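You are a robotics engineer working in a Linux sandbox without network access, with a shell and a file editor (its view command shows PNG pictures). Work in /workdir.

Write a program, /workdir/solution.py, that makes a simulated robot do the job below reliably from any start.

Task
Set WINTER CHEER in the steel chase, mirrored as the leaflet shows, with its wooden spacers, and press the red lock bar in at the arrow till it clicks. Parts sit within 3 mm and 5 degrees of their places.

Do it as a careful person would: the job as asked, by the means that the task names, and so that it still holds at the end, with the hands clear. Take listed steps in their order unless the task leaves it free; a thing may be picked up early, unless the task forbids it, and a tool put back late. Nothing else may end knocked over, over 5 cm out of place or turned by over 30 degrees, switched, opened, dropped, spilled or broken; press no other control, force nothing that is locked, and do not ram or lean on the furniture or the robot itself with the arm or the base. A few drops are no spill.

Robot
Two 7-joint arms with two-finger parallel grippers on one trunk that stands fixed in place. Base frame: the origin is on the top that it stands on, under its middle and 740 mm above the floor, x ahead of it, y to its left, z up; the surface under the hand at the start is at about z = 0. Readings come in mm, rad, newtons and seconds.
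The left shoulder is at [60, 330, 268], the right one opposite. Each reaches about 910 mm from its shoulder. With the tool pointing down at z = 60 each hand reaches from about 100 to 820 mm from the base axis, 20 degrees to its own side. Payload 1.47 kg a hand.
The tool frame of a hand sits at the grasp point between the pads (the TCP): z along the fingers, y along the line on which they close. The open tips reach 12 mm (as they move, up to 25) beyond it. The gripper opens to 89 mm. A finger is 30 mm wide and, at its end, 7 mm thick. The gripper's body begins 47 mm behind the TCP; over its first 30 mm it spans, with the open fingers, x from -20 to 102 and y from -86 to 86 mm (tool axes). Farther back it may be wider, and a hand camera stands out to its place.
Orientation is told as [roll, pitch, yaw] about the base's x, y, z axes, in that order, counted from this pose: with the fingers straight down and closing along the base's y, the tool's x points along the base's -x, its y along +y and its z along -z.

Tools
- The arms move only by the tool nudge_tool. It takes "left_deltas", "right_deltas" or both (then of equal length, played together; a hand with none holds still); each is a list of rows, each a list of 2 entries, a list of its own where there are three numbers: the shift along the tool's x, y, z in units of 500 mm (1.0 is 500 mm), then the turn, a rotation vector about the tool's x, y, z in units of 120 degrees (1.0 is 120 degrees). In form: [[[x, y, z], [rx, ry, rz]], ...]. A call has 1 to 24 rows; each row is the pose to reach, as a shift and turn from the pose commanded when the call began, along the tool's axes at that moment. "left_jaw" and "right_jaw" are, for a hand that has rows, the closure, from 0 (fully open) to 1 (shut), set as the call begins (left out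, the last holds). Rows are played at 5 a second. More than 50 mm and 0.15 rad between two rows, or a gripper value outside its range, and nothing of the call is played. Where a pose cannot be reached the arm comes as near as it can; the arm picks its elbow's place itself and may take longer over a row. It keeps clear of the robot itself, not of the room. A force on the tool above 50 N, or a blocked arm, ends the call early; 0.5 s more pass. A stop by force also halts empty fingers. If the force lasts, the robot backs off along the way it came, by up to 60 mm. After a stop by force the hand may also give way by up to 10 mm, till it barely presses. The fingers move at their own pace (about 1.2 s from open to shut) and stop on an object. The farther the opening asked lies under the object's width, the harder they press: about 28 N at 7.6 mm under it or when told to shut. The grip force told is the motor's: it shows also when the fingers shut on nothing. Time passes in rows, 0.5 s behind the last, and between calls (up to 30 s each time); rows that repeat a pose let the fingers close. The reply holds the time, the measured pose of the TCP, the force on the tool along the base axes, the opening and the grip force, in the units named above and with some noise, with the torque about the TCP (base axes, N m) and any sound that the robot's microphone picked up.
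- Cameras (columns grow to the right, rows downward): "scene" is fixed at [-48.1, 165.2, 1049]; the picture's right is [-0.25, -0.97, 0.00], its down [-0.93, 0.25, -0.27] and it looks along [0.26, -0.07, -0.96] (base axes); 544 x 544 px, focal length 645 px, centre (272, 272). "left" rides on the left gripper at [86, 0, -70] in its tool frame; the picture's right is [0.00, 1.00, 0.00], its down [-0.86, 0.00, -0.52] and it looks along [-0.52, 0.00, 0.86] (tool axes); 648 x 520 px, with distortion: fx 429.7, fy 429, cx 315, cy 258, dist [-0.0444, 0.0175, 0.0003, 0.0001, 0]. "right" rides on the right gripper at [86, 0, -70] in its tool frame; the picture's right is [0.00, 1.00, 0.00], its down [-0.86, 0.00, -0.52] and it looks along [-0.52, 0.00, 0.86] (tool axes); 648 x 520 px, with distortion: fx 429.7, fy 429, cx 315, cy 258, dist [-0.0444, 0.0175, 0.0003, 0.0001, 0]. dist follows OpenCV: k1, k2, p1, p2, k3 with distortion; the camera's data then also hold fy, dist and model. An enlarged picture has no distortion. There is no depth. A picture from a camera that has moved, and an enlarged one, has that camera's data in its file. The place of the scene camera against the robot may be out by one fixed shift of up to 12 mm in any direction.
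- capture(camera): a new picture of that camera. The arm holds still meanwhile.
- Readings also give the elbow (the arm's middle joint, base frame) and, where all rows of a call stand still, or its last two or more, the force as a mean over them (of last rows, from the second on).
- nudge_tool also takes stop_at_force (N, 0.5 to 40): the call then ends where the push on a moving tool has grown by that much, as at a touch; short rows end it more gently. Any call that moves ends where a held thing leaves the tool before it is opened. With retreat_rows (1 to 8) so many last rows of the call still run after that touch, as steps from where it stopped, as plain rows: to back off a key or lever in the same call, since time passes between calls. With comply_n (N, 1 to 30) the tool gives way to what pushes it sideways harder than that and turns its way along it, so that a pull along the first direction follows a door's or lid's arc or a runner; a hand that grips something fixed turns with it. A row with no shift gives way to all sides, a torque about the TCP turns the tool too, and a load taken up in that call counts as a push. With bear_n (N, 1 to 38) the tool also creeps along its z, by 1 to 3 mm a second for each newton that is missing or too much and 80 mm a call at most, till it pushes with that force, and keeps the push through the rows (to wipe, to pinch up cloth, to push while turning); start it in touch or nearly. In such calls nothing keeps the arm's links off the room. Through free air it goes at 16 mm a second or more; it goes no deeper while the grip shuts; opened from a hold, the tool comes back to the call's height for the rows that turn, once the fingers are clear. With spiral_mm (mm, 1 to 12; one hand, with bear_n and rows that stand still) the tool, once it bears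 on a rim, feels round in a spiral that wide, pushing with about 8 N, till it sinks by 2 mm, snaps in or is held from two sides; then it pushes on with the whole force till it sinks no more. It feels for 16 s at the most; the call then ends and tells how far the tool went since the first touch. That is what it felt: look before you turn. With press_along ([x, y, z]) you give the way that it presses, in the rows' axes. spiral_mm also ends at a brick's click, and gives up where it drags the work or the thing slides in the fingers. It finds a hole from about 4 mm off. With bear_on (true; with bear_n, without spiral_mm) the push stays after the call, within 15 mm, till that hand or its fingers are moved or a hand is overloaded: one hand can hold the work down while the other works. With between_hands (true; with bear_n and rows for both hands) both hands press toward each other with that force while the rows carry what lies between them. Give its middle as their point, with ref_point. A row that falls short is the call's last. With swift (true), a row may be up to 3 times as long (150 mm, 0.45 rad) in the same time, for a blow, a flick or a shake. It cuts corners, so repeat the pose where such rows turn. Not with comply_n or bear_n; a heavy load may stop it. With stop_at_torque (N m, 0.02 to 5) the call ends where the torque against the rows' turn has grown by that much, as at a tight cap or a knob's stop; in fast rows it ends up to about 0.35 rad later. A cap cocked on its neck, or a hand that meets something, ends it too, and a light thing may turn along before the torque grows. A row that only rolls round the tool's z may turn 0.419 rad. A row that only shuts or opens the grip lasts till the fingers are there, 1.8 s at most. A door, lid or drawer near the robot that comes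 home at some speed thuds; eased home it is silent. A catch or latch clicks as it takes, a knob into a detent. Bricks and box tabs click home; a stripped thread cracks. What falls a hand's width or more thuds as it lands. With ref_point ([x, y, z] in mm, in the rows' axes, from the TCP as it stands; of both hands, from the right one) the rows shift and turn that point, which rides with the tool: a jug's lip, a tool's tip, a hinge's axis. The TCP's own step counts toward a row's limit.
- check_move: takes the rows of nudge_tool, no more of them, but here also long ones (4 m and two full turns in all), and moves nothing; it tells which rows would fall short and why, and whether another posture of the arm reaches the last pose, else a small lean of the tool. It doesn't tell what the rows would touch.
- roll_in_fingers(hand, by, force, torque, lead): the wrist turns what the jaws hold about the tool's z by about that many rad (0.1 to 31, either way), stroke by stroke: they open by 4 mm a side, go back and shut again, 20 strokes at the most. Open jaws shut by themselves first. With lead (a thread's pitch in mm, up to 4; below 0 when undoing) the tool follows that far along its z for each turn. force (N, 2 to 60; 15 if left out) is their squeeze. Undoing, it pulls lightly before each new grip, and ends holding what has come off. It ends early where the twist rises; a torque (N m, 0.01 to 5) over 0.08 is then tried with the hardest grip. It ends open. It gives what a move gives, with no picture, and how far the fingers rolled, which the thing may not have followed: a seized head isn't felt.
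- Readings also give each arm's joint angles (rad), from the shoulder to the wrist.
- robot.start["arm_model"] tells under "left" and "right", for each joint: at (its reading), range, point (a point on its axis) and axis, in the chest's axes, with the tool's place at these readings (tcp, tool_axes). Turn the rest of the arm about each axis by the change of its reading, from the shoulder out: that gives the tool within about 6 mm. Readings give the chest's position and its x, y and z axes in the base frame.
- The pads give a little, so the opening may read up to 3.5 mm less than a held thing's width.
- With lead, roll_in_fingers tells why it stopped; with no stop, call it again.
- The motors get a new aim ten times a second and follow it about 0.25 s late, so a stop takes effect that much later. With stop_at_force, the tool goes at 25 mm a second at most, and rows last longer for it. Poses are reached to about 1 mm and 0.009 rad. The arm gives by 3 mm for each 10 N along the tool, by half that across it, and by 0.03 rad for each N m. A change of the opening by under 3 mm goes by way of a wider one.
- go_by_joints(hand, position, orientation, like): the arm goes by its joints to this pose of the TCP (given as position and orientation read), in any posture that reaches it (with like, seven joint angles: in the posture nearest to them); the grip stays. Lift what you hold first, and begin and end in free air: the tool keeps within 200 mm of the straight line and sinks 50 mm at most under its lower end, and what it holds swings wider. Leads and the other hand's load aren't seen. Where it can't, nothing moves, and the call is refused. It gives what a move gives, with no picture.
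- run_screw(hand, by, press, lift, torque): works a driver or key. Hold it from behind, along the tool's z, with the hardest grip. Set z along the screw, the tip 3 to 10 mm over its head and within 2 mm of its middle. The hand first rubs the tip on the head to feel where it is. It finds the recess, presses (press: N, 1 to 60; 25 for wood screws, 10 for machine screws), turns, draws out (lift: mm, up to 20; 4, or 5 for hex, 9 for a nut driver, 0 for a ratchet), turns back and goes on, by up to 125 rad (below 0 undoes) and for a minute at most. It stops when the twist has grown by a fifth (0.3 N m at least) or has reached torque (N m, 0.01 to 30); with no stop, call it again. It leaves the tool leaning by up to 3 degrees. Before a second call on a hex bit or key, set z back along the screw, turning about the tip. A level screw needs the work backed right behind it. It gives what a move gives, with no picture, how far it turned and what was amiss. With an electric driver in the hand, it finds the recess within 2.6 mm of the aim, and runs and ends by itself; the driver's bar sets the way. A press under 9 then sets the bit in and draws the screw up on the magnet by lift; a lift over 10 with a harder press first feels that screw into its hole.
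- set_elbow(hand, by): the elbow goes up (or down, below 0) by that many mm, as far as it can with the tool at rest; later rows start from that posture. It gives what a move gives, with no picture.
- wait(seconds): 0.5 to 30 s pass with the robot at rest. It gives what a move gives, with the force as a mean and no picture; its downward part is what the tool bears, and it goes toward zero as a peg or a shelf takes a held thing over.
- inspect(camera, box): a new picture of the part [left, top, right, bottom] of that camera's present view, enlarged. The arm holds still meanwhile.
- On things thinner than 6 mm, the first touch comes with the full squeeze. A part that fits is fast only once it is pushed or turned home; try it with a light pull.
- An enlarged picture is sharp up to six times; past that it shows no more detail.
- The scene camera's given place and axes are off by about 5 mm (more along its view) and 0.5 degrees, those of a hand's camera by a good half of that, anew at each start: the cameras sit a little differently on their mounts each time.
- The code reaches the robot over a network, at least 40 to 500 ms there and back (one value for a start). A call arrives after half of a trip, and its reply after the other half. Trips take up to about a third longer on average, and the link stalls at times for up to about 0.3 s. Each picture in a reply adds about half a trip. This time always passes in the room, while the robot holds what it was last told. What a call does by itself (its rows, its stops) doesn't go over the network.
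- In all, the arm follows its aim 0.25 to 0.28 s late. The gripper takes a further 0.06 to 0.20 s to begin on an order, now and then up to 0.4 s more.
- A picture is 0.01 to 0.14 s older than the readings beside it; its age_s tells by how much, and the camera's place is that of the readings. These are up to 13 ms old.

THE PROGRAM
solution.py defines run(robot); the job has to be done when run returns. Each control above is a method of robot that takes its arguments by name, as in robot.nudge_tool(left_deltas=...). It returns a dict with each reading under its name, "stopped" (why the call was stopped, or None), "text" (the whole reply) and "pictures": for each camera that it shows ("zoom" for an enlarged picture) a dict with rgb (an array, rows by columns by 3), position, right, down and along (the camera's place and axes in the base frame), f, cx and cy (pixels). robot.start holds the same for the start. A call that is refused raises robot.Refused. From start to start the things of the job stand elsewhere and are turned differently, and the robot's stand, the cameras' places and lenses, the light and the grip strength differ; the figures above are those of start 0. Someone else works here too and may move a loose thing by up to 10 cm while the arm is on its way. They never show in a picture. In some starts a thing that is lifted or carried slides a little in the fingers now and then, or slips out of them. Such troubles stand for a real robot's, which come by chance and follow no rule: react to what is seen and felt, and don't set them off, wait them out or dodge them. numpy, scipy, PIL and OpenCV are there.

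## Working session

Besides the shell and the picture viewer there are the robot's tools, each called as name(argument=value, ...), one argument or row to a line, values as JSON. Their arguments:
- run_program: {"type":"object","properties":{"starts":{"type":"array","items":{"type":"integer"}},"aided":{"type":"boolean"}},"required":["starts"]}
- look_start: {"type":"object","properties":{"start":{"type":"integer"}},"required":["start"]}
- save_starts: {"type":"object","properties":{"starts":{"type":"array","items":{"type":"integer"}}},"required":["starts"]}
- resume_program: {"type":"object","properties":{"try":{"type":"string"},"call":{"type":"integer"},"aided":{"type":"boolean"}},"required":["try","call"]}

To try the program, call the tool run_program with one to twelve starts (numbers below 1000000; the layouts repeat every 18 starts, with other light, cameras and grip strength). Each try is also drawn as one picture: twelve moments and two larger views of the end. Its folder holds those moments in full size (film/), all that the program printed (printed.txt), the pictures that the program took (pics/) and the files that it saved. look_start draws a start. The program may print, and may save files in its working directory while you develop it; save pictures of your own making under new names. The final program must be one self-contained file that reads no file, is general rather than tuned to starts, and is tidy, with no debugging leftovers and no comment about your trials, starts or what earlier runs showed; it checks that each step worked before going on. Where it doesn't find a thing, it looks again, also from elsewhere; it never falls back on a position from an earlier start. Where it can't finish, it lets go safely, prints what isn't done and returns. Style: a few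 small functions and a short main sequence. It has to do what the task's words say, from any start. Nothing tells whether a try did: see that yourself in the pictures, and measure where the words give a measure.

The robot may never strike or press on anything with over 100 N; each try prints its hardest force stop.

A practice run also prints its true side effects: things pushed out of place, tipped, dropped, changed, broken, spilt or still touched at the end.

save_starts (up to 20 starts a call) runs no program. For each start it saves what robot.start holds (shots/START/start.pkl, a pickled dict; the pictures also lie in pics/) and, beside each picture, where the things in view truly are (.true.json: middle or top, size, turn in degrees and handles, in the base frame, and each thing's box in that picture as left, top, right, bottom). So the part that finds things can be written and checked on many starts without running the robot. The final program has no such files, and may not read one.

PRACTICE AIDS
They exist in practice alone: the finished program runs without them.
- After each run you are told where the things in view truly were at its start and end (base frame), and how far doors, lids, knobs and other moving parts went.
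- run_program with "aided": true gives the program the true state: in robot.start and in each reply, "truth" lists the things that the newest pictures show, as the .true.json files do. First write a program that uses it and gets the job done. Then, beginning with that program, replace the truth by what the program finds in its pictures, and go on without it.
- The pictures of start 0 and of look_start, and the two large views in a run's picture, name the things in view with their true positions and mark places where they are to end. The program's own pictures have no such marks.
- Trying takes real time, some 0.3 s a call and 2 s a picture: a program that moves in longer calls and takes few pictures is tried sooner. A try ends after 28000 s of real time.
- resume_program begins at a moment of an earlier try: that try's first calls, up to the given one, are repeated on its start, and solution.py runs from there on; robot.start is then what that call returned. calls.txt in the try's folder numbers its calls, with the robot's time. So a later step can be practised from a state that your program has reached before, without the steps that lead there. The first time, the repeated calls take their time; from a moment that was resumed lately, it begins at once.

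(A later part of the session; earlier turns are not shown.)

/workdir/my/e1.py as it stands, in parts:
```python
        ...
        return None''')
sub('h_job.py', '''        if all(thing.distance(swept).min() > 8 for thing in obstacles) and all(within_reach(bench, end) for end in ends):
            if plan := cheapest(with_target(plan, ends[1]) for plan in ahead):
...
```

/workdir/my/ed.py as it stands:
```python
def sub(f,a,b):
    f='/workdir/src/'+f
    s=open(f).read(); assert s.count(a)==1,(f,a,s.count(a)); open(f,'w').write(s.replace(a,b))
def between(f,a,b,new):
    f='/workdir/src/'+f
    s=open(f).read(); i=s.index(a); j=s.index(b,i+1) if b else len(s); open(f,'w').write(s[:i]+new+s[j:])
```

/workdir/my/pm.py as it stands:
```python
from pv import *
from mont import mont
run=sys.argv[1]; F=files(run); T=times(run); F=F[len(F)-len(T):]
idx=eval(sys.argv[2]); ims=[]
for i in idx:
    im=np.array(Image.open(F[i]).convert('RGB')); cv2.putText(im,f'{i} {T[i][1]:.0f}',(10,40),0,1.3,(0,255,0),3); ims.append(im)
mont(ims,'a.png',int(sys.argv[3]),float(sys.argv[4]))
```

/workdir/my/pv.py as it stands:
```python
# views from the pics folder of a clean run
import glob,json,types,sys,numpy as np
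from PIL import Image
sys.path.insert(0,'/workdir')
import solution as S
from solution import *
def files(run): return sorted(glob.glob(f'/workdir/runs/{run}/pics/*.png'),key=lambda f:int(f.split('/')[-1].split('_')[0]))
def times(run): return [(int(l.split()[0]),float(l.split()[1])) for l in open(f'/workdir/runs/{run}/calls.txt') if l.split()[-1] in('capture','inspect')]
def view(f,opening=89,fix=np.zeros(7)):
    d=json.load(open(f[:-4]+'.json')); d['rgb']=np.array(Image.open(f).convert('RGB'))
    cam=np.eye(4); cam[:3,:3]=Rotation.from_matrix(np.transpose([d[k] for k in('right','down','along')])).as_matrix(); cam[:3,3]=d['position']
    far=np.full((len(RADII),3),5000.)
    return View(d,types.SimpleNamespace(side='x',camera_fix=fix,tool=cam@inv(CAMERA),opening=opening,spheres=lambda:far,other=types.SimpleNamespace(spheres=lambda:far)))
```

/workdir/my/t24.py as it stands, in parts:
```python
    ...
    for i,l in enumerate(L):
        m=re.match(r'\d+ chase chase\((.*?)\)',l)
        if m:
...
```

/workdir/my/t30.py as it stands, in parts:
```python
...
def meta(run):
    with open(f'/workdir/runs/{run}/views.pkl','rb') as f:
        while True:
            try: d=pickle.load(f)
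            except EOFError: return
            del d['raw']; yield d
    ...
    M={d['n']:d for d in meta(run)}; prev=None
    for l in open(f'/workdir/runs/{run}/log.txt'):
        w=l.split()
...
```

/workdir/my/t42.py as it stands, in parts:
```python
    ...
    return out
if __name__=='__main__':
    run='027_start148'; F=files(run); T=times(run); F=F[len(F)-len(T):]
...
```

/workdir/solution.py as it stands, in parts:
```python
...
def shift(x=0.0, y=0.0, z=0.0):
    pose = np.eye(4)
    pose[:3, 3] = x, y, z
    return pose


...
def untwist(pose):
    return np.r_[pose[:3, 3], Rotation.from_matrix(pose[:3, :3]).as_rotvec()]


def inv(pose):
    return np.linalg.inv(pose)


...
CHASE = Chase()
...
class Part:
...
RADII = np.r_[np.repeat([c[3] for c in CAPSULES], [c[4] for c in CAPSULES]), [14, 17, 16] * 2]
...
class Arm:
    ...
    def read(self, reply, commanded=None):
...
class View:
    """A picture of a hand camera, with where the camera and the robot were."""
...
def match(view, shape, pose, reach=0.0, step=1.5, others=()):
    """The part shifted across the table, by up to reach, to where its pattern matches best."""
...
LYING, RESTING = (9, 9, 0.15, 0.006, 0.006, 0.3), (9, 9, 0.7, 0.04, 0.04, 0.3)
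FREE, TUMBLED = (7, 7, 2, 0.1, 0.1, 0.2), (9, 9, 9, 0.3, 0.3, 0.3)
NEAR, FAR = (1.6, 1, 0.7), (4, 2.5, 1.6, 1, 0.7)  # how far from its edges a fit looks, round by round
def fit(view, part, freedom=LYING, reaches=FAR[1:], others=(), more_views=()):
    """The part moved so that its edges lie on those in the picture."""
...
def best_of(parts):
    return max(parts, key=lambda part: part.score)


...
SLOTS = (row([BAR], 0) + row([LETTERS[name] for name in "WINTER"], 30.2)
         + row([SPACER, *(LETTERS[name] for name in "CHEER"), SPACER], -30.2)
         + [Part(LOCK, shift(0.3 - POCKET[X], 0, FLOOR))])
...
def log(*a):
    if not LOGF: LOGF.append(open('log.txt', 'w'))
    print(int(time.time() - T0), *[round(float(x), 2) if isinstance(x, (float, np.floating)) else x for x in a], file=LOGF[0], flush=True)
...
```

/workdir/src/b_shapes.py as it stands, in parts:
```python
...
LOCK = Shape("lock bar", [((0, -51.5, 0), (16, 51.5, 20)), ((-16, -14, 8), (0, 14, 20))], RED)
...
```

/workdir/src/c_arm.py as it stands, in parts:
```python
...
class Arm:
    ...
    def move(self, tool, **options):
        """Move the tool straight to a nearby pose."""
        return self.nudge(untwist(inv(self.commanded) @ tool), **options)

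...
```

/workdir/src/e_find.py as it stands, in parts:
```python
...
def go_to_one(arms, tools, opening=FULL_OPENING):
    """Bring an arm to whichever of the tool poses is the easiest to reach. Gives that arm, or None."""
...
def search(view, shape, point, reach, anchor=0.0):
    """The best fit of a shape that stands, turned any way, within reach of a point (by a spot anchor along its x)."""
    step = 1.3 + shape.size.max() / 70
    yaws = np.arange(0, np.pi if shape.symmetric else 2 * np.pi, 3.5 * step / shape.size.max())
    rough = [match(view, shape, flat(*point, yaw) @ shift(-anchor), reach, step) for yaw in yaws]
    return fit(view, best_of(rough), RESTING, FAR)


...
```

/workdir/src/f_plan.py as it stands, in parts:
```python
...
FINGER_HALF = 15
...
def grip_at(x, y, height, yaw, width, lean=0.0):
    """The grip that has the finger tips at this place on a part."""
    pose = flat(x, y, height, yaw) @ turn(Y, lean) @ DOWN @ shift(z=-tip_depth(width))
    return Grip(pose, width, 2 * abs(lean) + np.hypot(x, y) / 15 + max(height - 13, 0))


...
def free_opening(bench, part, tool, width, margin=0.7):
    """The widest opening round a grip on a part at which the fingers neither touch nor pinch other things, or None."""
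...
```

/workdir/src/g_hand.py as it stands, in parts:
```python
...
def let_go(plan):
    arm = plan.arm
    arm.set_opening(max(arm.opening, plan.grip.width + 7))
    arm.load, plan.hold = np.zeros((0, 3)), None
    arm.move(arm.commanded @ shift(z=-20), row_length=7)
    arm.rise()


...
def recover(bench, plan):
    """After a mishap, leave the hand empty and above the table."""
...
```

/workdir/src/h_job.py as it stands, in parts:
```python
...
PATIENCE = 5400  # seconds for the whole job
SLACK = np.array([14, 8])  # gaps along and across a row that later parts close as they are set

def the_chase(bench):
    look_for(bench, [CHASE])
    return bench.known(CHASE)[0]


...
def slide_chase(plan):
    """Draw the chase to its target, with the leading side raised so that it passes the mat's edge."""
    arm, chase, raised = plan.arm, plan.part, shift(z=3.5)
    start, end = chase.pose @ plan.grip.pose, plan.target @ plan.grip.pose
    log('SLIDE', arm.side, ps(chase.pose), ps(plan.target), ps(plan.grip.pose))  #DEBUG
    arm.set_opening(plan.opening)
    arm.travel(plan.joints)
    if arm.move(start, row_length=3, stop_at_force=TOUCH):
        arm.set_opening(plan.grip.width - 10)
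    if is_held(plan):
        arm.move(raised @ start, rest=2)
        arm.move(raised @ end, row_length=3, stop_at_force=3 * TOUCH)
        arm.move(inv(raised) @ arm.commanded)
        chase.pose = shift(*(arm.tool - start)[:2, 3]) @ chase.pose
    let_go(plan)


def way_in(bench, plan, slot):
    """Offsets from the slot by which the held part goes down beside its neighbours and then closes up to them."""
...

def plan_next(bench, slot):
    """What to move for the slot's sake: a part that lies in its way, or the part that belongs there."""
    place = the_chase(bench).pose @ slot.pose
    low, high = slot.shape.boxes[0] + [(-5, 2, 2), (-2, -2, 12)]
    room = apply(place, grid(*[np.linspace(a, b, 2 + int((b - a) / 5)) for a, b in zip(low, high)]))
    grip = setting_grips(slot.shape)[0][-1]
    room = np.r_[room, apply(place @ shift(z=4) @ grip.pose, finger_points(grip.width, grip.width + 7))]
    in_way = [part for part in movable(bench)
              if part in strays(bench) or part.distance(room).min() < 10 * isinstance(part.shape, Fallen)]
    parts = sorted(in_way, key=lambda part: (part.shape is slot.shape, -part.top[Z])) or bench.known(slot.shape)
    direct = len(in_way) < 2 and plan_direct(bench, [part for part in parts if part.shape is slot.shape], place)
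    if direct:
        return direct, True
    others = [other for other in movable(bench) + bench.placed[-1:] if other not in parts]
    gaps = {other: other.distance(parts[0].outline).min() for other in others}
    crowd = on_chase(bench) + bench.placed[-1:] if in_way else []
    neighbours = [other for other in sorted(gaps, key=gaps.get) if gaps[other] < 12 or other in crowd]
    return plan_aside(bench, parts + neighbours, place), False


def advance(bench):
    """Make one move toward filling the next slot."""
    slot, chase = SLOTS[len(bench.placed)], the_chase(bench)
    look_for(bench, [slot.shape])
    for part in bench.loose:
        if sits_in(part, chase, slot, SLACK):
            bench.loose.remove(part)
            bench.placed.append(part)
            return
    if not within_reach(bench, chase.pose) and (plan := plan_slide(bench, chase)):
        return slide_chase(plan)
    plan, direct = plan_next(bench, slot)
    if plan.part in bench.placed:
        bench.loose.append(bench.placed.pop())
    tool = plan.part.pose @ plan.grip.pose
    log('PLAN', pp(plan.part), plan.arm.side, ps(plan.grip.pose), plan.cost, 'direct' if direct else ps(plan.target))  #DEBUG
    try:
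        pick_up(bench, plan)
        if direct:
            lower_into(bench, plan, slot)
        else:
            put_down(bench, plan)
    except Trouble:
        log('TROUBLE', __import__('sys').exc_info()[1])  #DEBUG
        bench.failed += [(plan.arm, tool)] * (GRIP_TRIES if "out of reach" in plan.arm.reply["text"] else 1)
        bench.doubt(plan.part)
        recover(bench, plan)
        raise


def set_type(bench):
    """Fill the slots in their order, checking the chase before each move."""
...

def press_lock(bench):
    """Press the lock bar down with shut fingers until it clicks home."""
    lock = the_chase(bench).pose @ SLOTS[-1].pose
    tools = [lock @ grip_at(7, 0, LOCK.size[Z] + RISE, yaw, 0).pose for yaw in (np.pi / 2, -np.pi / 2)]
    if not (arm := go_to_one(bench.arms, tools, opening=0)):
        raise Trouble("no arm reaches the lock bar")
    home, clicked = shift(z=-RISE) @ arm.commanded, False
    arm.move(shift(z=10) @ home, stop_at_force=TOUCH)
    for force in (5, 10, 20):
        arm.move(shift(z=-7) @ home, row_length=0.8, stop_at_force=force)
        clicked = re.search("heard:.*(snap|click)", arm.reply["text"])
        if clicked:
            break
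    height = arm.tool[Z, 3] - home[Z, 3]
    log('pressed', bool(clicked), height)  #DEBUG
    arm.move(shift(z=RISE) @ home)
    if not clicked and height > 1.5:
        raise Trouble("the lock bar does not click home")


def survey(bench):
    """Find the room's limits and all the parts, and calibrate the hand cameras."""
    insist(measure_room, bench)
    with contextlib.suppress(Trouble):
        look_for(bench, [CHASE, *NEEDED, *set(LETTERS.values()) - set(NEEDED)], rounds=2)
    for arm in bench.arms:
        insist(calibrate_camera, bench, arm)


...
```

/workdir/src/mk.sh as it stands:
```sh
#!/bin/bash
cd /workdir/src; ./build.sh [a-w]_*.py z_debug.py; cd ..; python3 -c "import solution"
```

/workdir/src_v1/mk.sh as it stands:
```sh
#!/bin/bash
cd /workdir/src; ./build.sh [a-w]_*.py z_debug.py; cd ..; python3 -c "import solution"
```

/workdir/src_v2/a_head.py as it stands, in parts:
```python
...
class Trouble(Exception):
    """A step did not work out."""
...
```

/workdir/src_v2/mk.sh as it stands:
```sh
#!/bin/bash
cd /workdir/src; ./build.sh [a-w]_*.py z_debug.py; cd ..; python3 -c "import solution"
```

View /workdir/my/a.png

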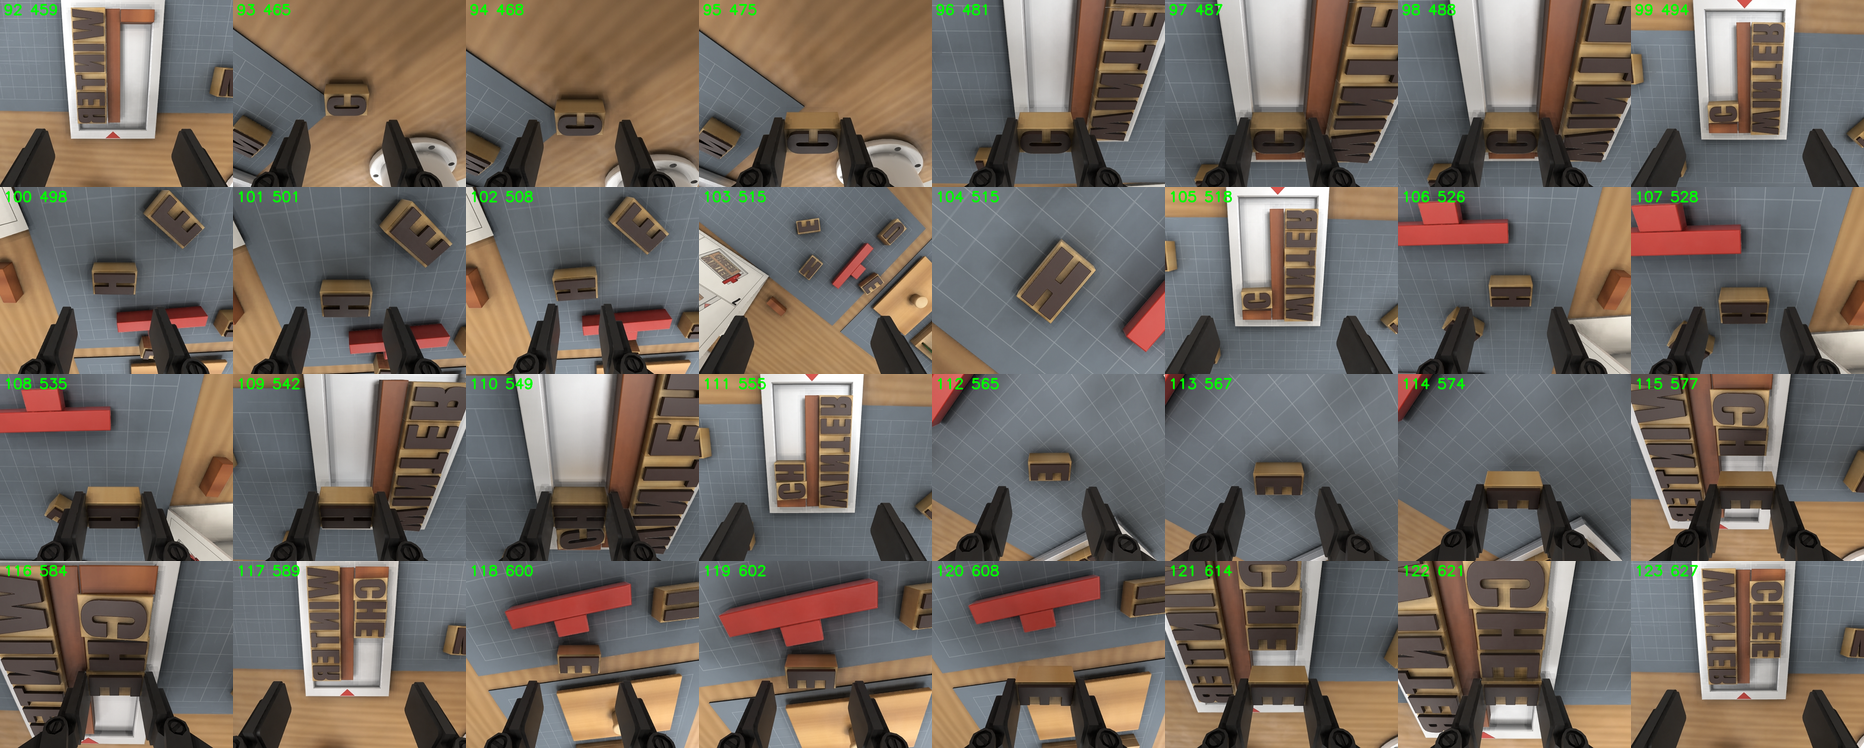

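```bash
cd /workdir/my; cat sv.py | head -30; cat > t47.py <<'EOF'
import pickle,re,sys,glob,types,numpy as np,cv2
sys.path.insert(0,'/workdir')
import solution as S
from solution import *
def load(run):
    out={}
    with open(f'/workdir/runs/{run}/views.pkl','rb') as f:
        while True:
            try: d=pickle.load(f)
            except Exception: break
            out[d['n']]=d
    return out
def mk(d):
    raw=dict(d['raw']); raw['rgb']=cv2.imdecode(raw['rgb'],1); far=np.full((len(RADII),3),5000.)
    return View(raw,types.SimpleNamespace(side=d['side'],camera_fix=d['fix'],tool=d['tool'],opening=d['opening'],spheres=lambda:far,other=types.SimpleNamespace(spheres=lambda:far)))
def pose(s):
    v=[float(x) for x in s.replace('/','').split()]; p=shift(*v[:3]); p[:3,:3]=Rotation.from_euler('xyz',v[3:],degrees=True).as_matrix(); return p
def checks(run):
    L=open(f'/workdir/runs/{run}/log.txt').read().split('\n'); V=load(run)
    for i,l in enumerate(L):
        m=re.match(r'\d+ chase chase\((.*?)\)',l)
        if m and ' view ' in L[i-1]:
            n=0
            while ' slot ' in L[i+1+n]: n+=1
            names=[L[i+1+k].split(' slot ')[1].split(' (')[0] for k in range(n)]
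            k=int(L[i-1].split()[-1])
            if n and names==[s.shape.name for s in SLOTS[:n]] and k in V: yield k,mk(V[k]),Part(CHASE,pose(m.group(1))),n
if __name__=='__main__':
    R=[]
    for run in sys.argv[2:]:
        for k,v,ch,n in checks(run):
            P=[Part(s.shape,ch.pose@s.pose) for s in SLOTS[:n]]
            for j,p in enumerate(P):
                oth=[ch]+[q for q in P if q is not p]
                f=best_of(fit(v,p,LYING,r,oth) for r in (NEAR,FAR))
                g=best_of(fit(v,f,FREE,r,oth) for r in (NEAR,FAR))
                e=untwist(inv(p.pose)@g.pose); R.append((run,k,j,f.score,g.score,*e)); p.pose=f.pose
    pickle.dump(R,open(sys.argv[1],'wb'))
EOF
cd /workdir/runs; ls 02[569]*/views.pkl | wc -l; cd ../my; (python3 t47.py r1.pkl 026_start13{1,2,3,4,5,6} 029_start143 029_start148 & python3 t47.py r2.pkl 026_start13{7,8,9} 026_start14{0,1,2} 029_start155 029_start156; wait)
python3 - <<'EOF'
import pickle,numpy as np
np.set_printoptions(precision=2,suppress=True,linewidth=160)
R=pickle.load(open('r1.pkl','rb'))+pickle.load(open('r2.pkl','rb'))
A=np.array([r[2:] for r in R]); 
for j in range(15):
    a=A[A[:,0]==j]; print(j,len(a),'z',np.percentile(a[:,5],(0,5,50,95,100)),'rx',np.degrees(np.percentile(abs(a[:,6]),(50,95,100))),'ry',np.degrees(np.percentile(abs(a[:,7]),(50,95,100))),'gain',np.percentile(a[:,2]-a[:,1],(50,95,100)))
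EOF
```

```text
from views import *; from mont import mont
ims=[]
for a in sys.argv[3:]:
    run,ns=a.split(':'); ims+=[v.rgb for v in load(run,only=[int(n) for n in ns.split(',')])]
mont(ims,'/workdir/my/a.png',int(sys.argv[1]),float(sys.argv[2]))
26
0 296 z [-2.79 -1.74 -0.55  0.73  3.86] rx [ 0.76  3.52 12.01] ry [ 1.05  4.56 10.59] gain [0.01 0.08 0.19]
1 277 z [-2.08 -0.97 -0.14  1.79  3.66] rx [0.41 1.3  1.97] ry [0.69 2.16 3.22] gain [0.   0.02 0.03]
2 257 z [-1.92 -1.06  0.07  2.1   4.61] rx [1.05 3.01 4.91] ry [ 1.37  6.37 21.66] gain [0.   0.05 0.39]
3 233 z [-3.15 -1.53 -0.27  1.    2.51] rx [0.72 2.48 5.73] ry [ 1.19  4.42 11.68] gain [0.01 0.05 0.07]
4 216 z [-1.95 -0.71  0.43  2.71  4.9 ] rx [1.03 3.64 9.57] ry [1.43 4.74 7.12] gain [0.01 0.06 0.11]
5 198 z [-2.04 -1.34  0.27  1.67  3.83] rx [1.41 3.26 5.09] ry [1.05 3.33 5.15] gain [0.   0.05 0.09]
6 180 z [-2.27 -1.33 -0.43  0.99  3.04] rx [0.47 1.84 2.72] ry [1.15 2.9  9.78] gain [0.   0.04 0.09]
7 164 z [-3.71 -2.3  -1.01  0.75  2.35] rx [1.09 2.6  3.26] ry [1.   3.48 8.24] gain [0.03 0.09 0.13]
8 147 z [-1.52 -0.91  0.25  1.87  4.32] rx [0.65 1.78 3.57] ry [1.15 3.92 5.12] gain [0.   0.04 0.08]
9 128 z [-2.38 -1.59 -0.12  1.84  4.33] rx [1.57 4.95 8.78] ry [1.16 3.29 6.64] gain [-0.    0.04  0.09]
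10 109 z [-2.29 -1.1   0.3   2.24  3.54] rx [2.18 4.26 6.  ] ry [1.6  4.9  7.99] gain [0.01 0.06 0.07]
11 89 z [-2.89 -1.68  0.23  1.72  3.38] rx [1.98 4.83 5.67] ry [ 1.18  4.62 10.34] gain [0.01 0.05 0.06]
12 63 z [-1.74 -1.12  0.1   1.29  1.92] rx [1.14 3.35 3.73] ry [1.2  3.55 6.34] gain [0.01 0.04 0.08]
13 36 z [-1.98 -1.61 -0.49  2.09  3.91] rx [1.76 4.57 5.04] ry [1.23 3.42 4.84] gain [0.05 0.1  0.1 ]
14 16 z [-2.41 -2.28 -1.61 -0.9  -0.35] rx [0.83 2.14 2.52] ry [0.64 1.88 2.  ] gain [0.03 0.06 0.06]
```

```bash
cd /workdir/runs; grep -h " pressed " 02[3-9]*/log.txt 030*/log.txt | awk '{printf "%s:%s ", substr($3,1,1), $4}'; echo; grep -B6 -A2 " pressed " 029_start155/log.txt | cut -c1-260; grep -h " at (" 02[3-9]*/log.txt | sed 's/.*at (//; s/)//; s/\///' | awk '{if ($3>4.9 && $3<6.7) print}' | head -40; grep -h " at (" 02[3-9]*/log.txt | wc -l
```

```text
T:-0.02 T:0.08 T:0.0 T:-0.96 T:-0.03 T:-0.15 T:-0.32 T:0.07 T:-0.11 T:0.1 T:-0.01 T:0.35 T:-0.05 T:0.09 T:-0.23 T:-0.22 T:0.22 T:0.44 T:-0.78 T:0.14 T:0.35 T:0.29 T:0.12 T:-0.07 T:0.06 T:-0.17 T:-0.22 T:-0.25 T:-0.36 T:0.2 T:0.28 T:-0.29 T:0.17 T:-0.5 T:0.11 T:-0.11 T:-0.15 T:-0.37 T:0.41 T:0.08 T:0.34 T:-0.4 T:-0.34 T:-0.07 T:0.4 T:-0.25 
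711 nudge left 984.6 [0. 0. 0.] -> (349.8 104.7 47.2 / 178.1 1.2 -87.6) err [-0.45  0.25  0.18] F [-0.3  0.2  0.9] w 34.8 0.0 
711 nudge left 986.1 [  0.   0. -20.] -> (350.7 103.9 66.8 / 178.1 1.2 -87.6) err [-0.2  -0.24 -0.2 ] F [-0.5  0.2 -1.1] w 34.8 0.0 
712 leg left 989.1 (350.0 81.6 94.5 / 179.8 -0.1 1.0) off 0.0 err [0.19 0.2  0.03] w 34.8 
713 nudge left 990.8 [0. 0. 0.] -> (350.0 81.6 94.4 / 179.8 -0.1 1.0) err [ 0.19  0.2  -0.07] F [-0.7 -0.2  0.6] w 0.3 22.2 
714 nudge left 993.1 [-0.   -0.04 32.  ] -> (349.4 81.3 61.9 / 179.9 0.0 0.9) err [-0.41 -0.1  -0.57] F [ 0.7 -0.5 -0.6] w 0.3 22.2 
716 nudge left 997.3 [-0.   -0.02 17.  ] -> (349.8 81.1 52.4 / 179.8 -0.1 1.0) err [0. 0. 0.] F [-0.6 -0.2  0.2] w 0.3 21.8 heard: snap | stopped in row 16 (left hand): the force on the tool changed by as much as was asked; the commanded pose now l
716 pressed True -0.07
717 nudge left 998.8 [  0.09  -0.17 -42.07] -> (349.4 81.1 95.1 / 179.8 -0.2 0.9) err [-0.41 -0.3   0.63] F [ 0.1  0.6 -0.3] w 0.3 22.3 
718 leg left 1000.6 (313.3 1.6 146.9 / 180.0 -17.2 0.8) off 0.02 err [-0.73 -0.78  0.52] w 0.3 
-0.1 0.3 5.4  1.4 -1.1 1.0
-3.6 0.6 5.9  -0.0 -1.3 -0.4
0.2 -0.8 5.4  -1.1 2.2 1.3
-2.0 0.6 5.1  -0.1 0.0 0.1
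0.8 -0.5 6.1  1.0 -0.6 -1.1
0.2 0.1 5.1  0.5 -1.4 -0.4
0.5 -0.6 5.8  -0.6 -0.5 0.1
-3.7 -0.5 5.2  0.9 0.2 -0.3
0.9 1.0 5.3  2.3 -1.0 -2.1
0.1 0.4 6.0  1.8 -0.6 0.8
-0.6 -0.2 5.1  0.8 -0.5 -0.8
-0.5 -0.6 5.1  -0.5 1.2 0.1
0.1 0.4 6.4  -0.5 -0.9 -0.3
1.0 -0.9 5.0  0.7 -0.7 0.3
1.2 0.1 6.3  -1.1 -0.4 1.1
-1.8 0.2 5.1  0.4 1.6 0.5
0.3 0.6 5.8  0.1 -0.0 0.2
-0.1 0.5 5.2  0.6 2.6 -0.6
1.1 -0.4 5.1  -1.0 -0.4 1.0
-4.6 0.4 5.6  -0.1 -1.0 0.6
0.4 -0.5 6.4  -0.2 -0.7 0.3
0.3 0.1 5.3  -0.1 -0.0 -0.5
1.0 -0.0 5.6  -0.5 -0.9 0.2
0.0 -0.5 5.3  1.1 -0.3 -1.0
-2.2 0.1 5.2  -0.2 0.0 -0.1
0.3 0.7 6.3  1.7 -1.0 -1.2
0.4 -0.0 6.1  1.2 -0.3 -1.2
-0.8 0.5 5.0  0.5 0.4 -0.2
-4.4 1.0 5.7  1.0 -0.8 -0.8
-3.6 0.6 5.3  1.3 -0.0 -1.1
0.3 -0.2 5.0  0.9 -0.7 0.6
1.4 0.6 5.3  2.5 -1.1 -2.2
0.6 -1.3 5.0  -3.3 0.1 3.0
-5.1 0.6 5.4  0.2 0.4 0.0
-0.2 0.9 6.1  0.5 -0.4 -0.4
-4.7 -1.1 5.0  -0.1 -0.1 -0.2
1.0 0.2 5.0  1.1 -0.8 0.4
-6.2 0.4 5.4  0.4 0.2 -0.1
-5.9 -0.1 5.4  0.5 -0.1 -0.6
0.2 0.5 5.5  1.0 -0.3 -0.9
786
```

```bash
cd /workdir/my; cat > e2.py <<'EOF'
from ed import *
sub('h_job.py', '''            let_go(plan)
            bench.placed.append(part)
            return
''', '''            return let_go(plan)
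''')
sub('h_job.py', '''def plan_next(bench, slot):''', '''def press(bench, tools, opening, until_click=False):
    """Press down, harder each time, to one of the tool poses. Gives by how much the finger tips stay above it."""
    if not (arm := go_to_one(bench.arms, [shift(z=HOVER) @ tool for tool in tools], opening)):
        raise Trouble("no arm gets to where it has to press")
    start = arm.commanded
    for force in (5, 10, 20):
        arm.move(shift(z=-HOVER - 7) @ start, row_length=0.8, stop_at_force=force)
        clicked = until_click and re.search("heard:.*(snap|click)", arm.reply["text"])
        height = 0 if clicked else arm.tool[Z, 3] - start[Z, 3] + HOVER
        log('pressed', force, bool(clicked), arm.tool[Z, 3] - start[Z, 3] + HOVER)  #DEBUG
        if clicked or (height < FLUSH and not until_click):
            break
    arm.move(start)
    return height


def seat(bench, part):
    """Press a part down in the next slot. It counts as set if the finger tips feel it at the right height."""
    place, (width, length, top) = the_chase(bench).pose @ SLOTS[len(bench.placed)].pose, part.shape.size
    part.pose = place @ shift((inv(place) @ part.pose)[X, 3])
    bench.placed.append(part)
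    x, opening = min(width / 2 - FINGER_HALF - 3.5, 0), length - 18
    tools = [part.pose @ grip_at(x, 0, top, yaw, opening).pose for yaw in (0, np.pi)]
    if part.shape is LOCK or not free_opening(bench, part, shift(z=FLUSH) @ tools[0], opening):
        return
    if abs(height := press(bench, tools, opening)) > FLUSH:
        part.pose = shift(z=2 * height) @ part.pose
        (bench.note if height > 0 else bench.lose)(bench.placed.pop())
        raise Trouble(f"the {part.shape.name} does not sit level")


def plan_next(bench, slot):''')
sub('h_job.py', '''            bench.loose.remove(part)
            bench.placed.append(part)
            return
''', '''            bench.loose.remove(part)
            return seat(bench, part)
''')
sub('h_job.py', '''        recover(bench, plan)
        raise
''', '''        recover(bench, plan)
        raise
    if direct:
        seat(bench, plan.part)
''')
between('h_job.py','def press_lock(bench):','def survey','''def press_lock(bench):
    """Press the lock bar down with shut fingers until it clicks home."""
    lock = the_chase(bench).pose @ SLOTS[-1].pose
    tools = [lock @ grip_at(7, 0, LOCK.size[Z], yaw, 0).pose for yaw in (np.pi / 2, -np.pi / 2)]
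    if abs(press(bench, tools, 0, until_click=True)) > FLUSH:
        raise Trouble("the lock bar does not click home")


''')
sub('h_job.py','''SLACK = np''','''HOVER, FLUSH = 14, 1.7  # how far above a part a press begins, and how near to its right height it has to end
SLACK = np''')
EOF
python3 e2.py; cd ../src; ./mk.sh; cd ../my; python3 pm.py 033_start162 "range(40,146)" 12 0.24
```

```text
(no output)
```

View /workdir/my/a.png

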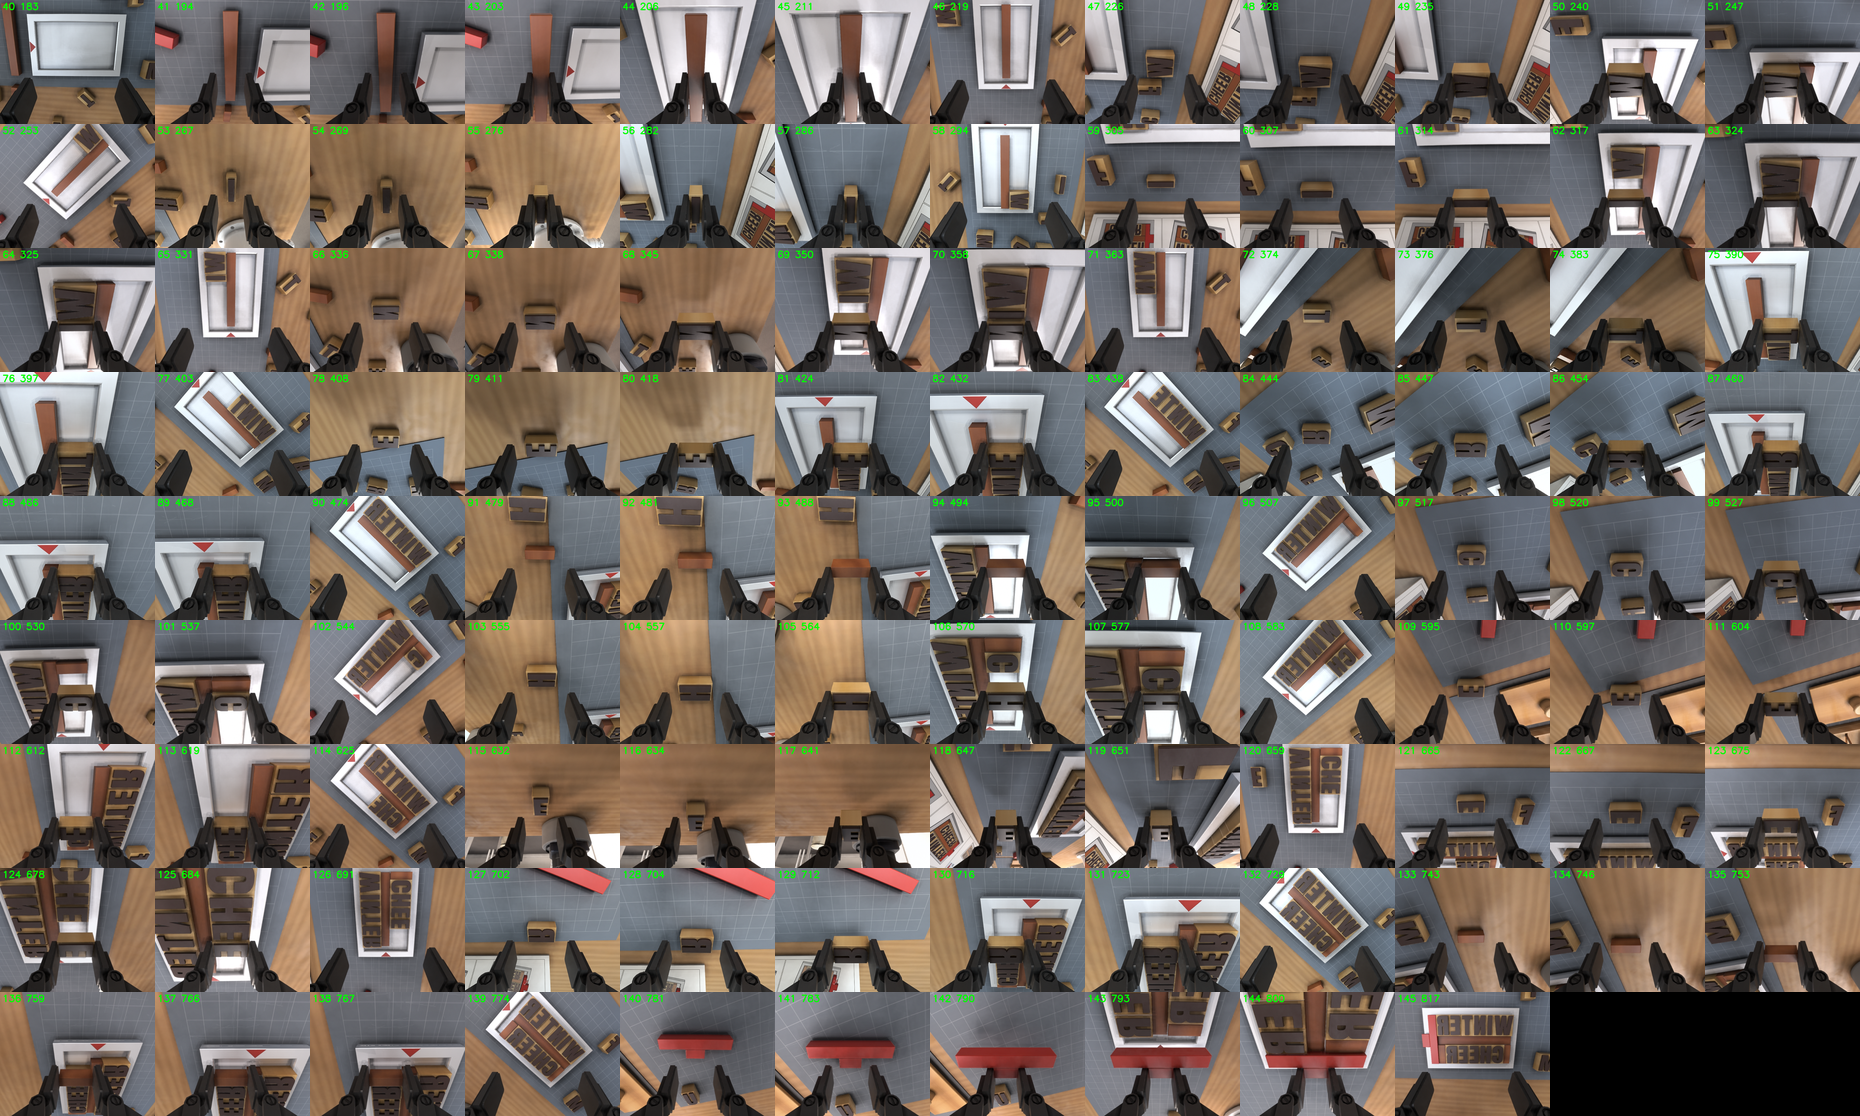

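```bash
cd /workdir/runs; python3 - <<'EOF'
L=[l.split() for l in open('033_start162/calls.txt')]
t0=0; line=''
for l in L:
    n,t,c=int(l[0]),float(l[1]),l[3]
    d=t-t0; t0=t
    if c in('capture','inspect'):
        if t>183: print(line,f'| {n} {t}')
        line=''
    else: line+=f' {c[0]}{d:.1f}'
EOF
```

```text
 n2.5 g2.2 g3.0 g1.9 g2.0 | 105 194.4
 n1.8 | 107 196.4
 n1.5 n1.7 n1.9 n1.7 | 112 203.3
 g2.5 | 114 206.0
 n2.5 n1.4 n0.9 | 118 211.0
 n1.8 n1.3 n0.9 g1.6 n1.9 | 124 218.6
 n2.3 g5.0 | 127 226.1
 n1.9 | 129 228.2
 n1.6 n1.7 n1.9 n1.7 | 134 235.3
 g4.3 | 136 239.8
 n1.4 n2.0 n1.1 n1.3 n0.9 | 142 246.6
 n1.9 n1.3 g1.8 n1.6 | 147 253.4
 n3.7 g2.1 g2.0 g2.4 g3.2 | 153 267.0
 n1.8 | 155 269.0
 n1.4 n1.7 n1.8 n1.7 | 160 275.8
 n1.0 g1.7 g1.4 g2.2 | 165 282.3
 n3.8 | 167 286.3
 n1.8 n1.3 n1.1 g1.7 n1.9 | 173 294.3
 n2.3 g1.9 g1.9 g2.1 g2.2 | 179 304.9
 n1.8 | 181 306.9
 n1.5 n1.7 n1.7 n1.7 | 186 313.7
 g2.9 | 188 316.8
 n1.4 n1.9 n1.1 n1.3 n1.1 | 194 323.8
 n1.0 | 196 325.0
 n1.6 n1.3 g1.5 n1.6 | 201 331.2
 n2.2 g2.3 | 204 335.9
 n2.0 | 206 338.1
 n1.7 n1.7 n1.9 n1.7 | 211 345.3
 n1.0 g2.1 g1.4 | 215 350.0
 n2.1 n1.9 n1.1 n1.1 n1.1 | 221 357.5
 n1.1 n1.3 g1.5 n1.5 | 226 363.1
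 n2.3 g2.0 g2.0 g2.0 g2.2 | 232 373.8
 n2.0 | 234 375.9
 n1.7 n1.9 n1.9 n1.7 | 239 383.3
 n1.8 g2.4 g2.2 | 243 389.9
 n1.4 n1.8 n1.3 n1.1 n1.1 | 249 396.8
 n1.6 n1.3 g1.6 n1.5 | 254 403.0
 n2.4 g2.9 | 257 408.5
 n2.1 | 259 410.8
 n1.6 n1.7 n1.9 n1.7 | 264 417.9
 n1.0 g1.8 g1.7 g1.6 | 269 424.2
 n1.6 n2.0 n1.1 n1.3 n1.1 | 275 431.5
 n1.6 n1.3 g1.9 n1.5 | 280 437.9
 n2.5 g3.7 | 283 444.3
 n2.1 | 285 446.6
 n1.6 n1.9 n1.9 n1.7 | 290 453.9
 g2.8 g1.7 g1.6 | 294 460.1
 n1.5 n1.8 n1.1 n1.6 | 299 466.3
 n1.2 | 301 467.7
 n1.6 n1.3 g2.0 n1.8 | 306 474.5
 n2.5 g1.6 | 309 478.8
 n1.8 | 311 480.8
 n1.4 n1.9 n2.1 n1.7 | 316 488.1
 n1.0 g2.3 g2.1 | 320 493.7
 n1.5 n1.7 n1.1 n1.2 n0.9 | 326 500.3
 n1.8 n1.3 g1.6 n1.4 | 331 506.6
 n2.5 g2.1 g2.3 g1.9 g1.7 | 337 517.3
 n2.1 | 339 519.5
 n1.7 n1.7 n1.9 n1.7 | 344 526.7
 g1.7 g1.4 | 347 530.0
 n1.4 n1.9 n1.1 n1.5 n1.2 | 353 537.3
 n1.8 n1.4 g1.6 n1.7 | 358 543.9
 n2.5 g2.1 g2.1 g1.9 g2.0 | 364 554.6
 n2.1 | 366 556.9
 n1.7 n1.9 n1.9 n1.7 | 371 564.3
 n1.0 g2.3 g2.3 | 375 570.0
 n1.5 n1.9 n1.1 n1.2 n1.3 | 381 577.2
 n1.8 n1.3 g1.4 n1.5 | 386 583.4
 n2.5 g2.9 g2.1 g2.0 g2.1 | 392 595.1
 n2.1 | 394 597.4
 n1.7 n1.7 n1.8 n1.7 | 399 604.5
 g3.7 g3.4 | 402 611.8
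 n1.4 n1.7 n1.1 n1.3 n1.2 | 408 618.7
 n1.8 n1.3 g1.5 n1.5 | 413 625.0
 n4.2 g2.5 | 416 631.9
 n2.1 | 418 634.2
 n1.7 n1.6 n1.9 n1.7 | 423 641.3
 n1.0 g1.6 g1.5 g1.4 | 428 647.0
 n3.6 | 430 650.8
 n1.8 n1.3 n1.1 g2.1 n1.9 | 436 659.2
 n2.7 g3.0 | 439 665.1
 n2.1 | 441 667.4
 n1.6 n1.9 n1.9 n1.7 | 446 674.7
 g2.7 | 448 677.5
 n1.7 n1.7 n1.1 n1.2 n1.1 | 454 684.5
 n1.7 n1.3 g1.4 n1.7 | 459 690.8
 n2.5 g1.9 g1.9 g2.2 g2.8 | 465 702.3
 n2.0 | 467 704.5
 n1.7 n1.7 n1.9 n1.7 | 472 711.7
 g2.1 g1.8 | 475 715.8
 n1.4 n1.9 n1.1 n1.3 n1.1 | 481 722.8
 n1.8 n1.3 g1.6 n1.5 | 486 729.1
 n2.7 g3.0 g2.0 g1.4 g1.9 g2.6 | 493 742.9
 n2.5 | 495 745.6
 n1.5 n1.8 n1.9 n1.7 | 500 752.7
 n1.0 g2.4 g2.3 | 504 758.6
 n1.4 n1.9 n1.2 n1.3 n1.1 | 510 765.7
 n1.0 | 512 766.9
 n1.6 n1.3 g2.2 n1.5 | 517 773.7
 n2.6 g4.2 | 520 780.7
 n1.8 | 522 782.7
 n1.5 n1.7 n1.9 n1.7 | 527 789.7
 g1.4 g1.3 | 530 792.8
 n1.4 n1.9 n1.3 n0.9 n1.1 | 536 799.5
 n1.7 n1.3 g2.6 n1.5 n2.0 n3.8 n1.3 g1.4 n2.1 | 546 817.4
```

```bash
cd /workdir; cat > src/x_show.py <<'EOF'
def run(robot):
    print(robot.start['text'])
EOF
cp src/x_show.py solution.py
```

```text
(no output)
```

resume_program(
  try="033_start162",
  call=222,
)

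```text
start 162: the program ran to its end; ended at 359 s after 0 calls; force stops 1, the hardest at 50 N; side effects: none; picture: runs/034_start162/film.png
truly, at the start (base frame, mm): steel chase middle [321.0, 0.0, 8.0], turned -89.0 degrees; letter w block middle [443.0, -65.0, 12.0], turned 94.0 degrees; letter n block middle [79.0, -114.0, 10.0], turned -92.0 degrees; letter t block middle [193.0, -28.0, 10.0], turned 134.0 degrees; letter e block middle [105.0, 48.0, 10.0], turned 87.0 degrees; letter r block middle [363.0, -199.0, 12.0], turned 58.0 degrees; spacing block middle [202.0, 149.0, 8.0], turned 85.0 degrees; letter c block middle [428.0, -214.0, 12.0], turned -97.0 degrees; letter h block middle [193.0, 210.0, 10.0], turned 82.0 degrees; letter e block middle [449.0, 380.0, 12.0], turned 70.0 degrees; letter e block middle [312.0, -317.0, 10.0], turned 76.0 degrees; letter r block middle [469.0, 237.0, 12.0], turned -2.0 degrees; spacing block middle [183.0, -142.0, 7.0], turned 77.0 degrees; spacing bar middle [329.0, 143.0, 8.0], turned -179.0 degrees; lock bar middle [378.0, 269.0, 10.0], turned -21.0 degrees; shadow box lid middle [332.0, 457.0, 17.0], turned 0.0 degrees
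truly, at the end (base frame, mm): steel chase middle [321.0, 0.0, 8.0], turned -89.0 degrees; letter w block middle [352.0, -65.0, 20.0], turned -89.0 degrees; letter i block middle [351.0, -38.0, 20.0], turned 91.0 degrees; letter n block middle [351.0, -17.0, 20.0], turned -89.0 degrees; letter t block middle [193.0, -28.0, 10.0], turned 134.0 degrees; letter e block middle [105.0, 48.0, 10.0], turned 87.0 degrees; letter r block middle [363.0, -199.0, 12.0], turned 58.0 degrees; letter c block middle [428.0, -214.0, 12.0], turned -97.0 degrees; letter e block middle [449.0, 380.0, 12.0], turned 70.0 degrees; letter e block middle [312.0, -317.0, 10.0], turned 76.0 degrees; letter r block middle [469.0, 237.0, 12.0], turned -2.0 degrees; spacing block middle [183.0, -142.0, 7.0], turned 77.0 degrees; spacing bar middle [320.0, -8.0, 16.0], turned 91.0 degrees; lock bar middle [378.0, 269.0, 10.0], turned -21.0 degrees; letter f block middle [428.0, -117.0, 12.0], turned -89.0 degrees; letter m block middle [271.0, -179.0, 12.0], turned -93.0 degrees
clock: 358.6
left_position: [351.5, -13.6, 50.3]
left_orientation: [-0.005, 0.011, 1.581]
left_ft_force: [0.0, -0.6, -0.3]
left_mean force: [-0.56, 1.91, 1.87]
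left_torque: [0.01, -0.02, -0.04]
left_width: 43.5
left_grip_force: 0.1
left_joint angles: [0.667, 0.241, 0.195, 2.327, -0.08, 0.569, -0.635]
left_elbow: [148.5, 248.7, 539.8]
right_position: [447.6, -294.9, 622.1]
right_orientation: [0.103, 0.212, -3.116]
right_ft_force: [-0.4, 0.5, 0.6]
right_mean force: [0.37, 0.17, -0.1]
right_torque: [0.02, 0.02, -0.01]
right_width: 89.0
right_grip_force: 0.1
right_joint angles: [1.264, 0.127, -1.314, 0.782, 0.04, 2.108, -0.026]
right_elbow: [123.2, -293.6, 558.1]
left joints allow a turn about the tool's z of: [3.142, -4.538]
chest position: [0.1, 0.2, 268.0]
chest axes: [[1.0, 0.0, 0.0], [0.0, 1.0, 0.0], [0.0, 0.0, 1.0]]
stops so far: 1, the hardest at 50 N
stopped in row 1 (left hand): the force on the tool passed its limit at 50 N (the readings are from after the stop); the commanded pose is now the measured one
```

```bash
cd /workdir; src/mk.sh; cd my; python3 -c "
from pv import *
print(times('033_start160')[97:101], times('033_start160')[117])"
```

```text
[(330, 486.8), (332, 488.2), (337, 493.9), (340, 498.5)] (408, 589.2)
```

resume_program(
  try="033_start160",
  call=338,
)

```text
start 160: the program ran to its end; ended at 2737 s after 1313 calls; force stops 0; side effects: none; picture: runs/035_start160/film.png
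truly, at the start (base frame, mm): steel chase middle [278.0, -55.0, 7.0], turned 1.0 degrees; letter w block middle [423.0, -256.0, 12.0], turned -149.0 degrees; letter i block middle [202.0, 163.0, 11.0], turned 101.0 degrees; letter n block middle [261.0, -161.0, 12.0], turned -107.0 degrees; letter t block middle [177.0, -256.0, 10.0], turned 155.0 degrees; letter e block middle [370.0, 311.0, 12.0], turned -100.0 degrees; letter r block middle [513.0, -357.0, 10.0], turned 44.0 degrees; spacing block middle [536.0, 193.0, 7.0], turned -5.0 degrees; letter c block middle [220.0, -358.0, 11.0], turned 132.0 degrees; letter h block middle [420.0, 194.0, 12.0], turned -95.0 degrees; letter e block middle [367.0, 141.0, 12.0], turned 48.0 degrees; letter e block middle [429.0, -385.0, 10.0], turned -4.0 degrees; letter r block middle [265.0, 58.0, 12.0], turned 164.0 degrees; spacing block middle [175.0, -191.0, 7.0], turned 67.0 degrees; spacing bar middle [419.0, -3.0, 8.0], turned -91.0 degrees; lock bar middle [369.0, 262.0, 10.0], turned -89.0 degrees
truly, at the end (base frame, mm): steel chase middle [278.0, -55.0, 7.0], turned 1.0 degrees; letter w block middle [343.0, -24.0, 20.0], turned 1.0 degrees; letter i block middle [316.0, -24.0, 19.0], turned -179.0 degrees; letter n block middle [296.0, -24.0, 19.0], turned 1.0 degrees; letter t block middle [271.0, -25.0, 19.0], turned 1.0 degrees; letter e block middle [370.0, 311.0, 12.0], turned -100.0 degrees; letter r block middle [513.0, -357.0, 10.0], turned 44.0 degrees; spacing block middle [536.0, 193.0, 7.0], turned -5.0 degrees; letter c block middle [292.0, 81.0, 12.0], turned -180.0 degrees; letter h block middle [420.0, 194.0, 12.0], turned -95.0 degrees; letter e block middle [367.0, 141.0, 12.0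], turned 48.0 degrees; letter e block middle [247.0, -25.0, 18.0], turned 1.0 degrees; letter r block middle [223.0, -25.0, 18.0], turned 1.0 degrees; spacing block middle [356.0, -85.0, 17.0], turned 1.0 degrees; spacing bar middle [286.0, -55.0, 15.0], turned -179.0 degrees; lock bar middle [369.0, 262.0, 10.0], turned -89.0 degrees
Not done: there is no room for the fingers. Still to be set and locked: W, I, N, T, E, R, spacer, C, H, E, E, R, spacer, lock bar.
```

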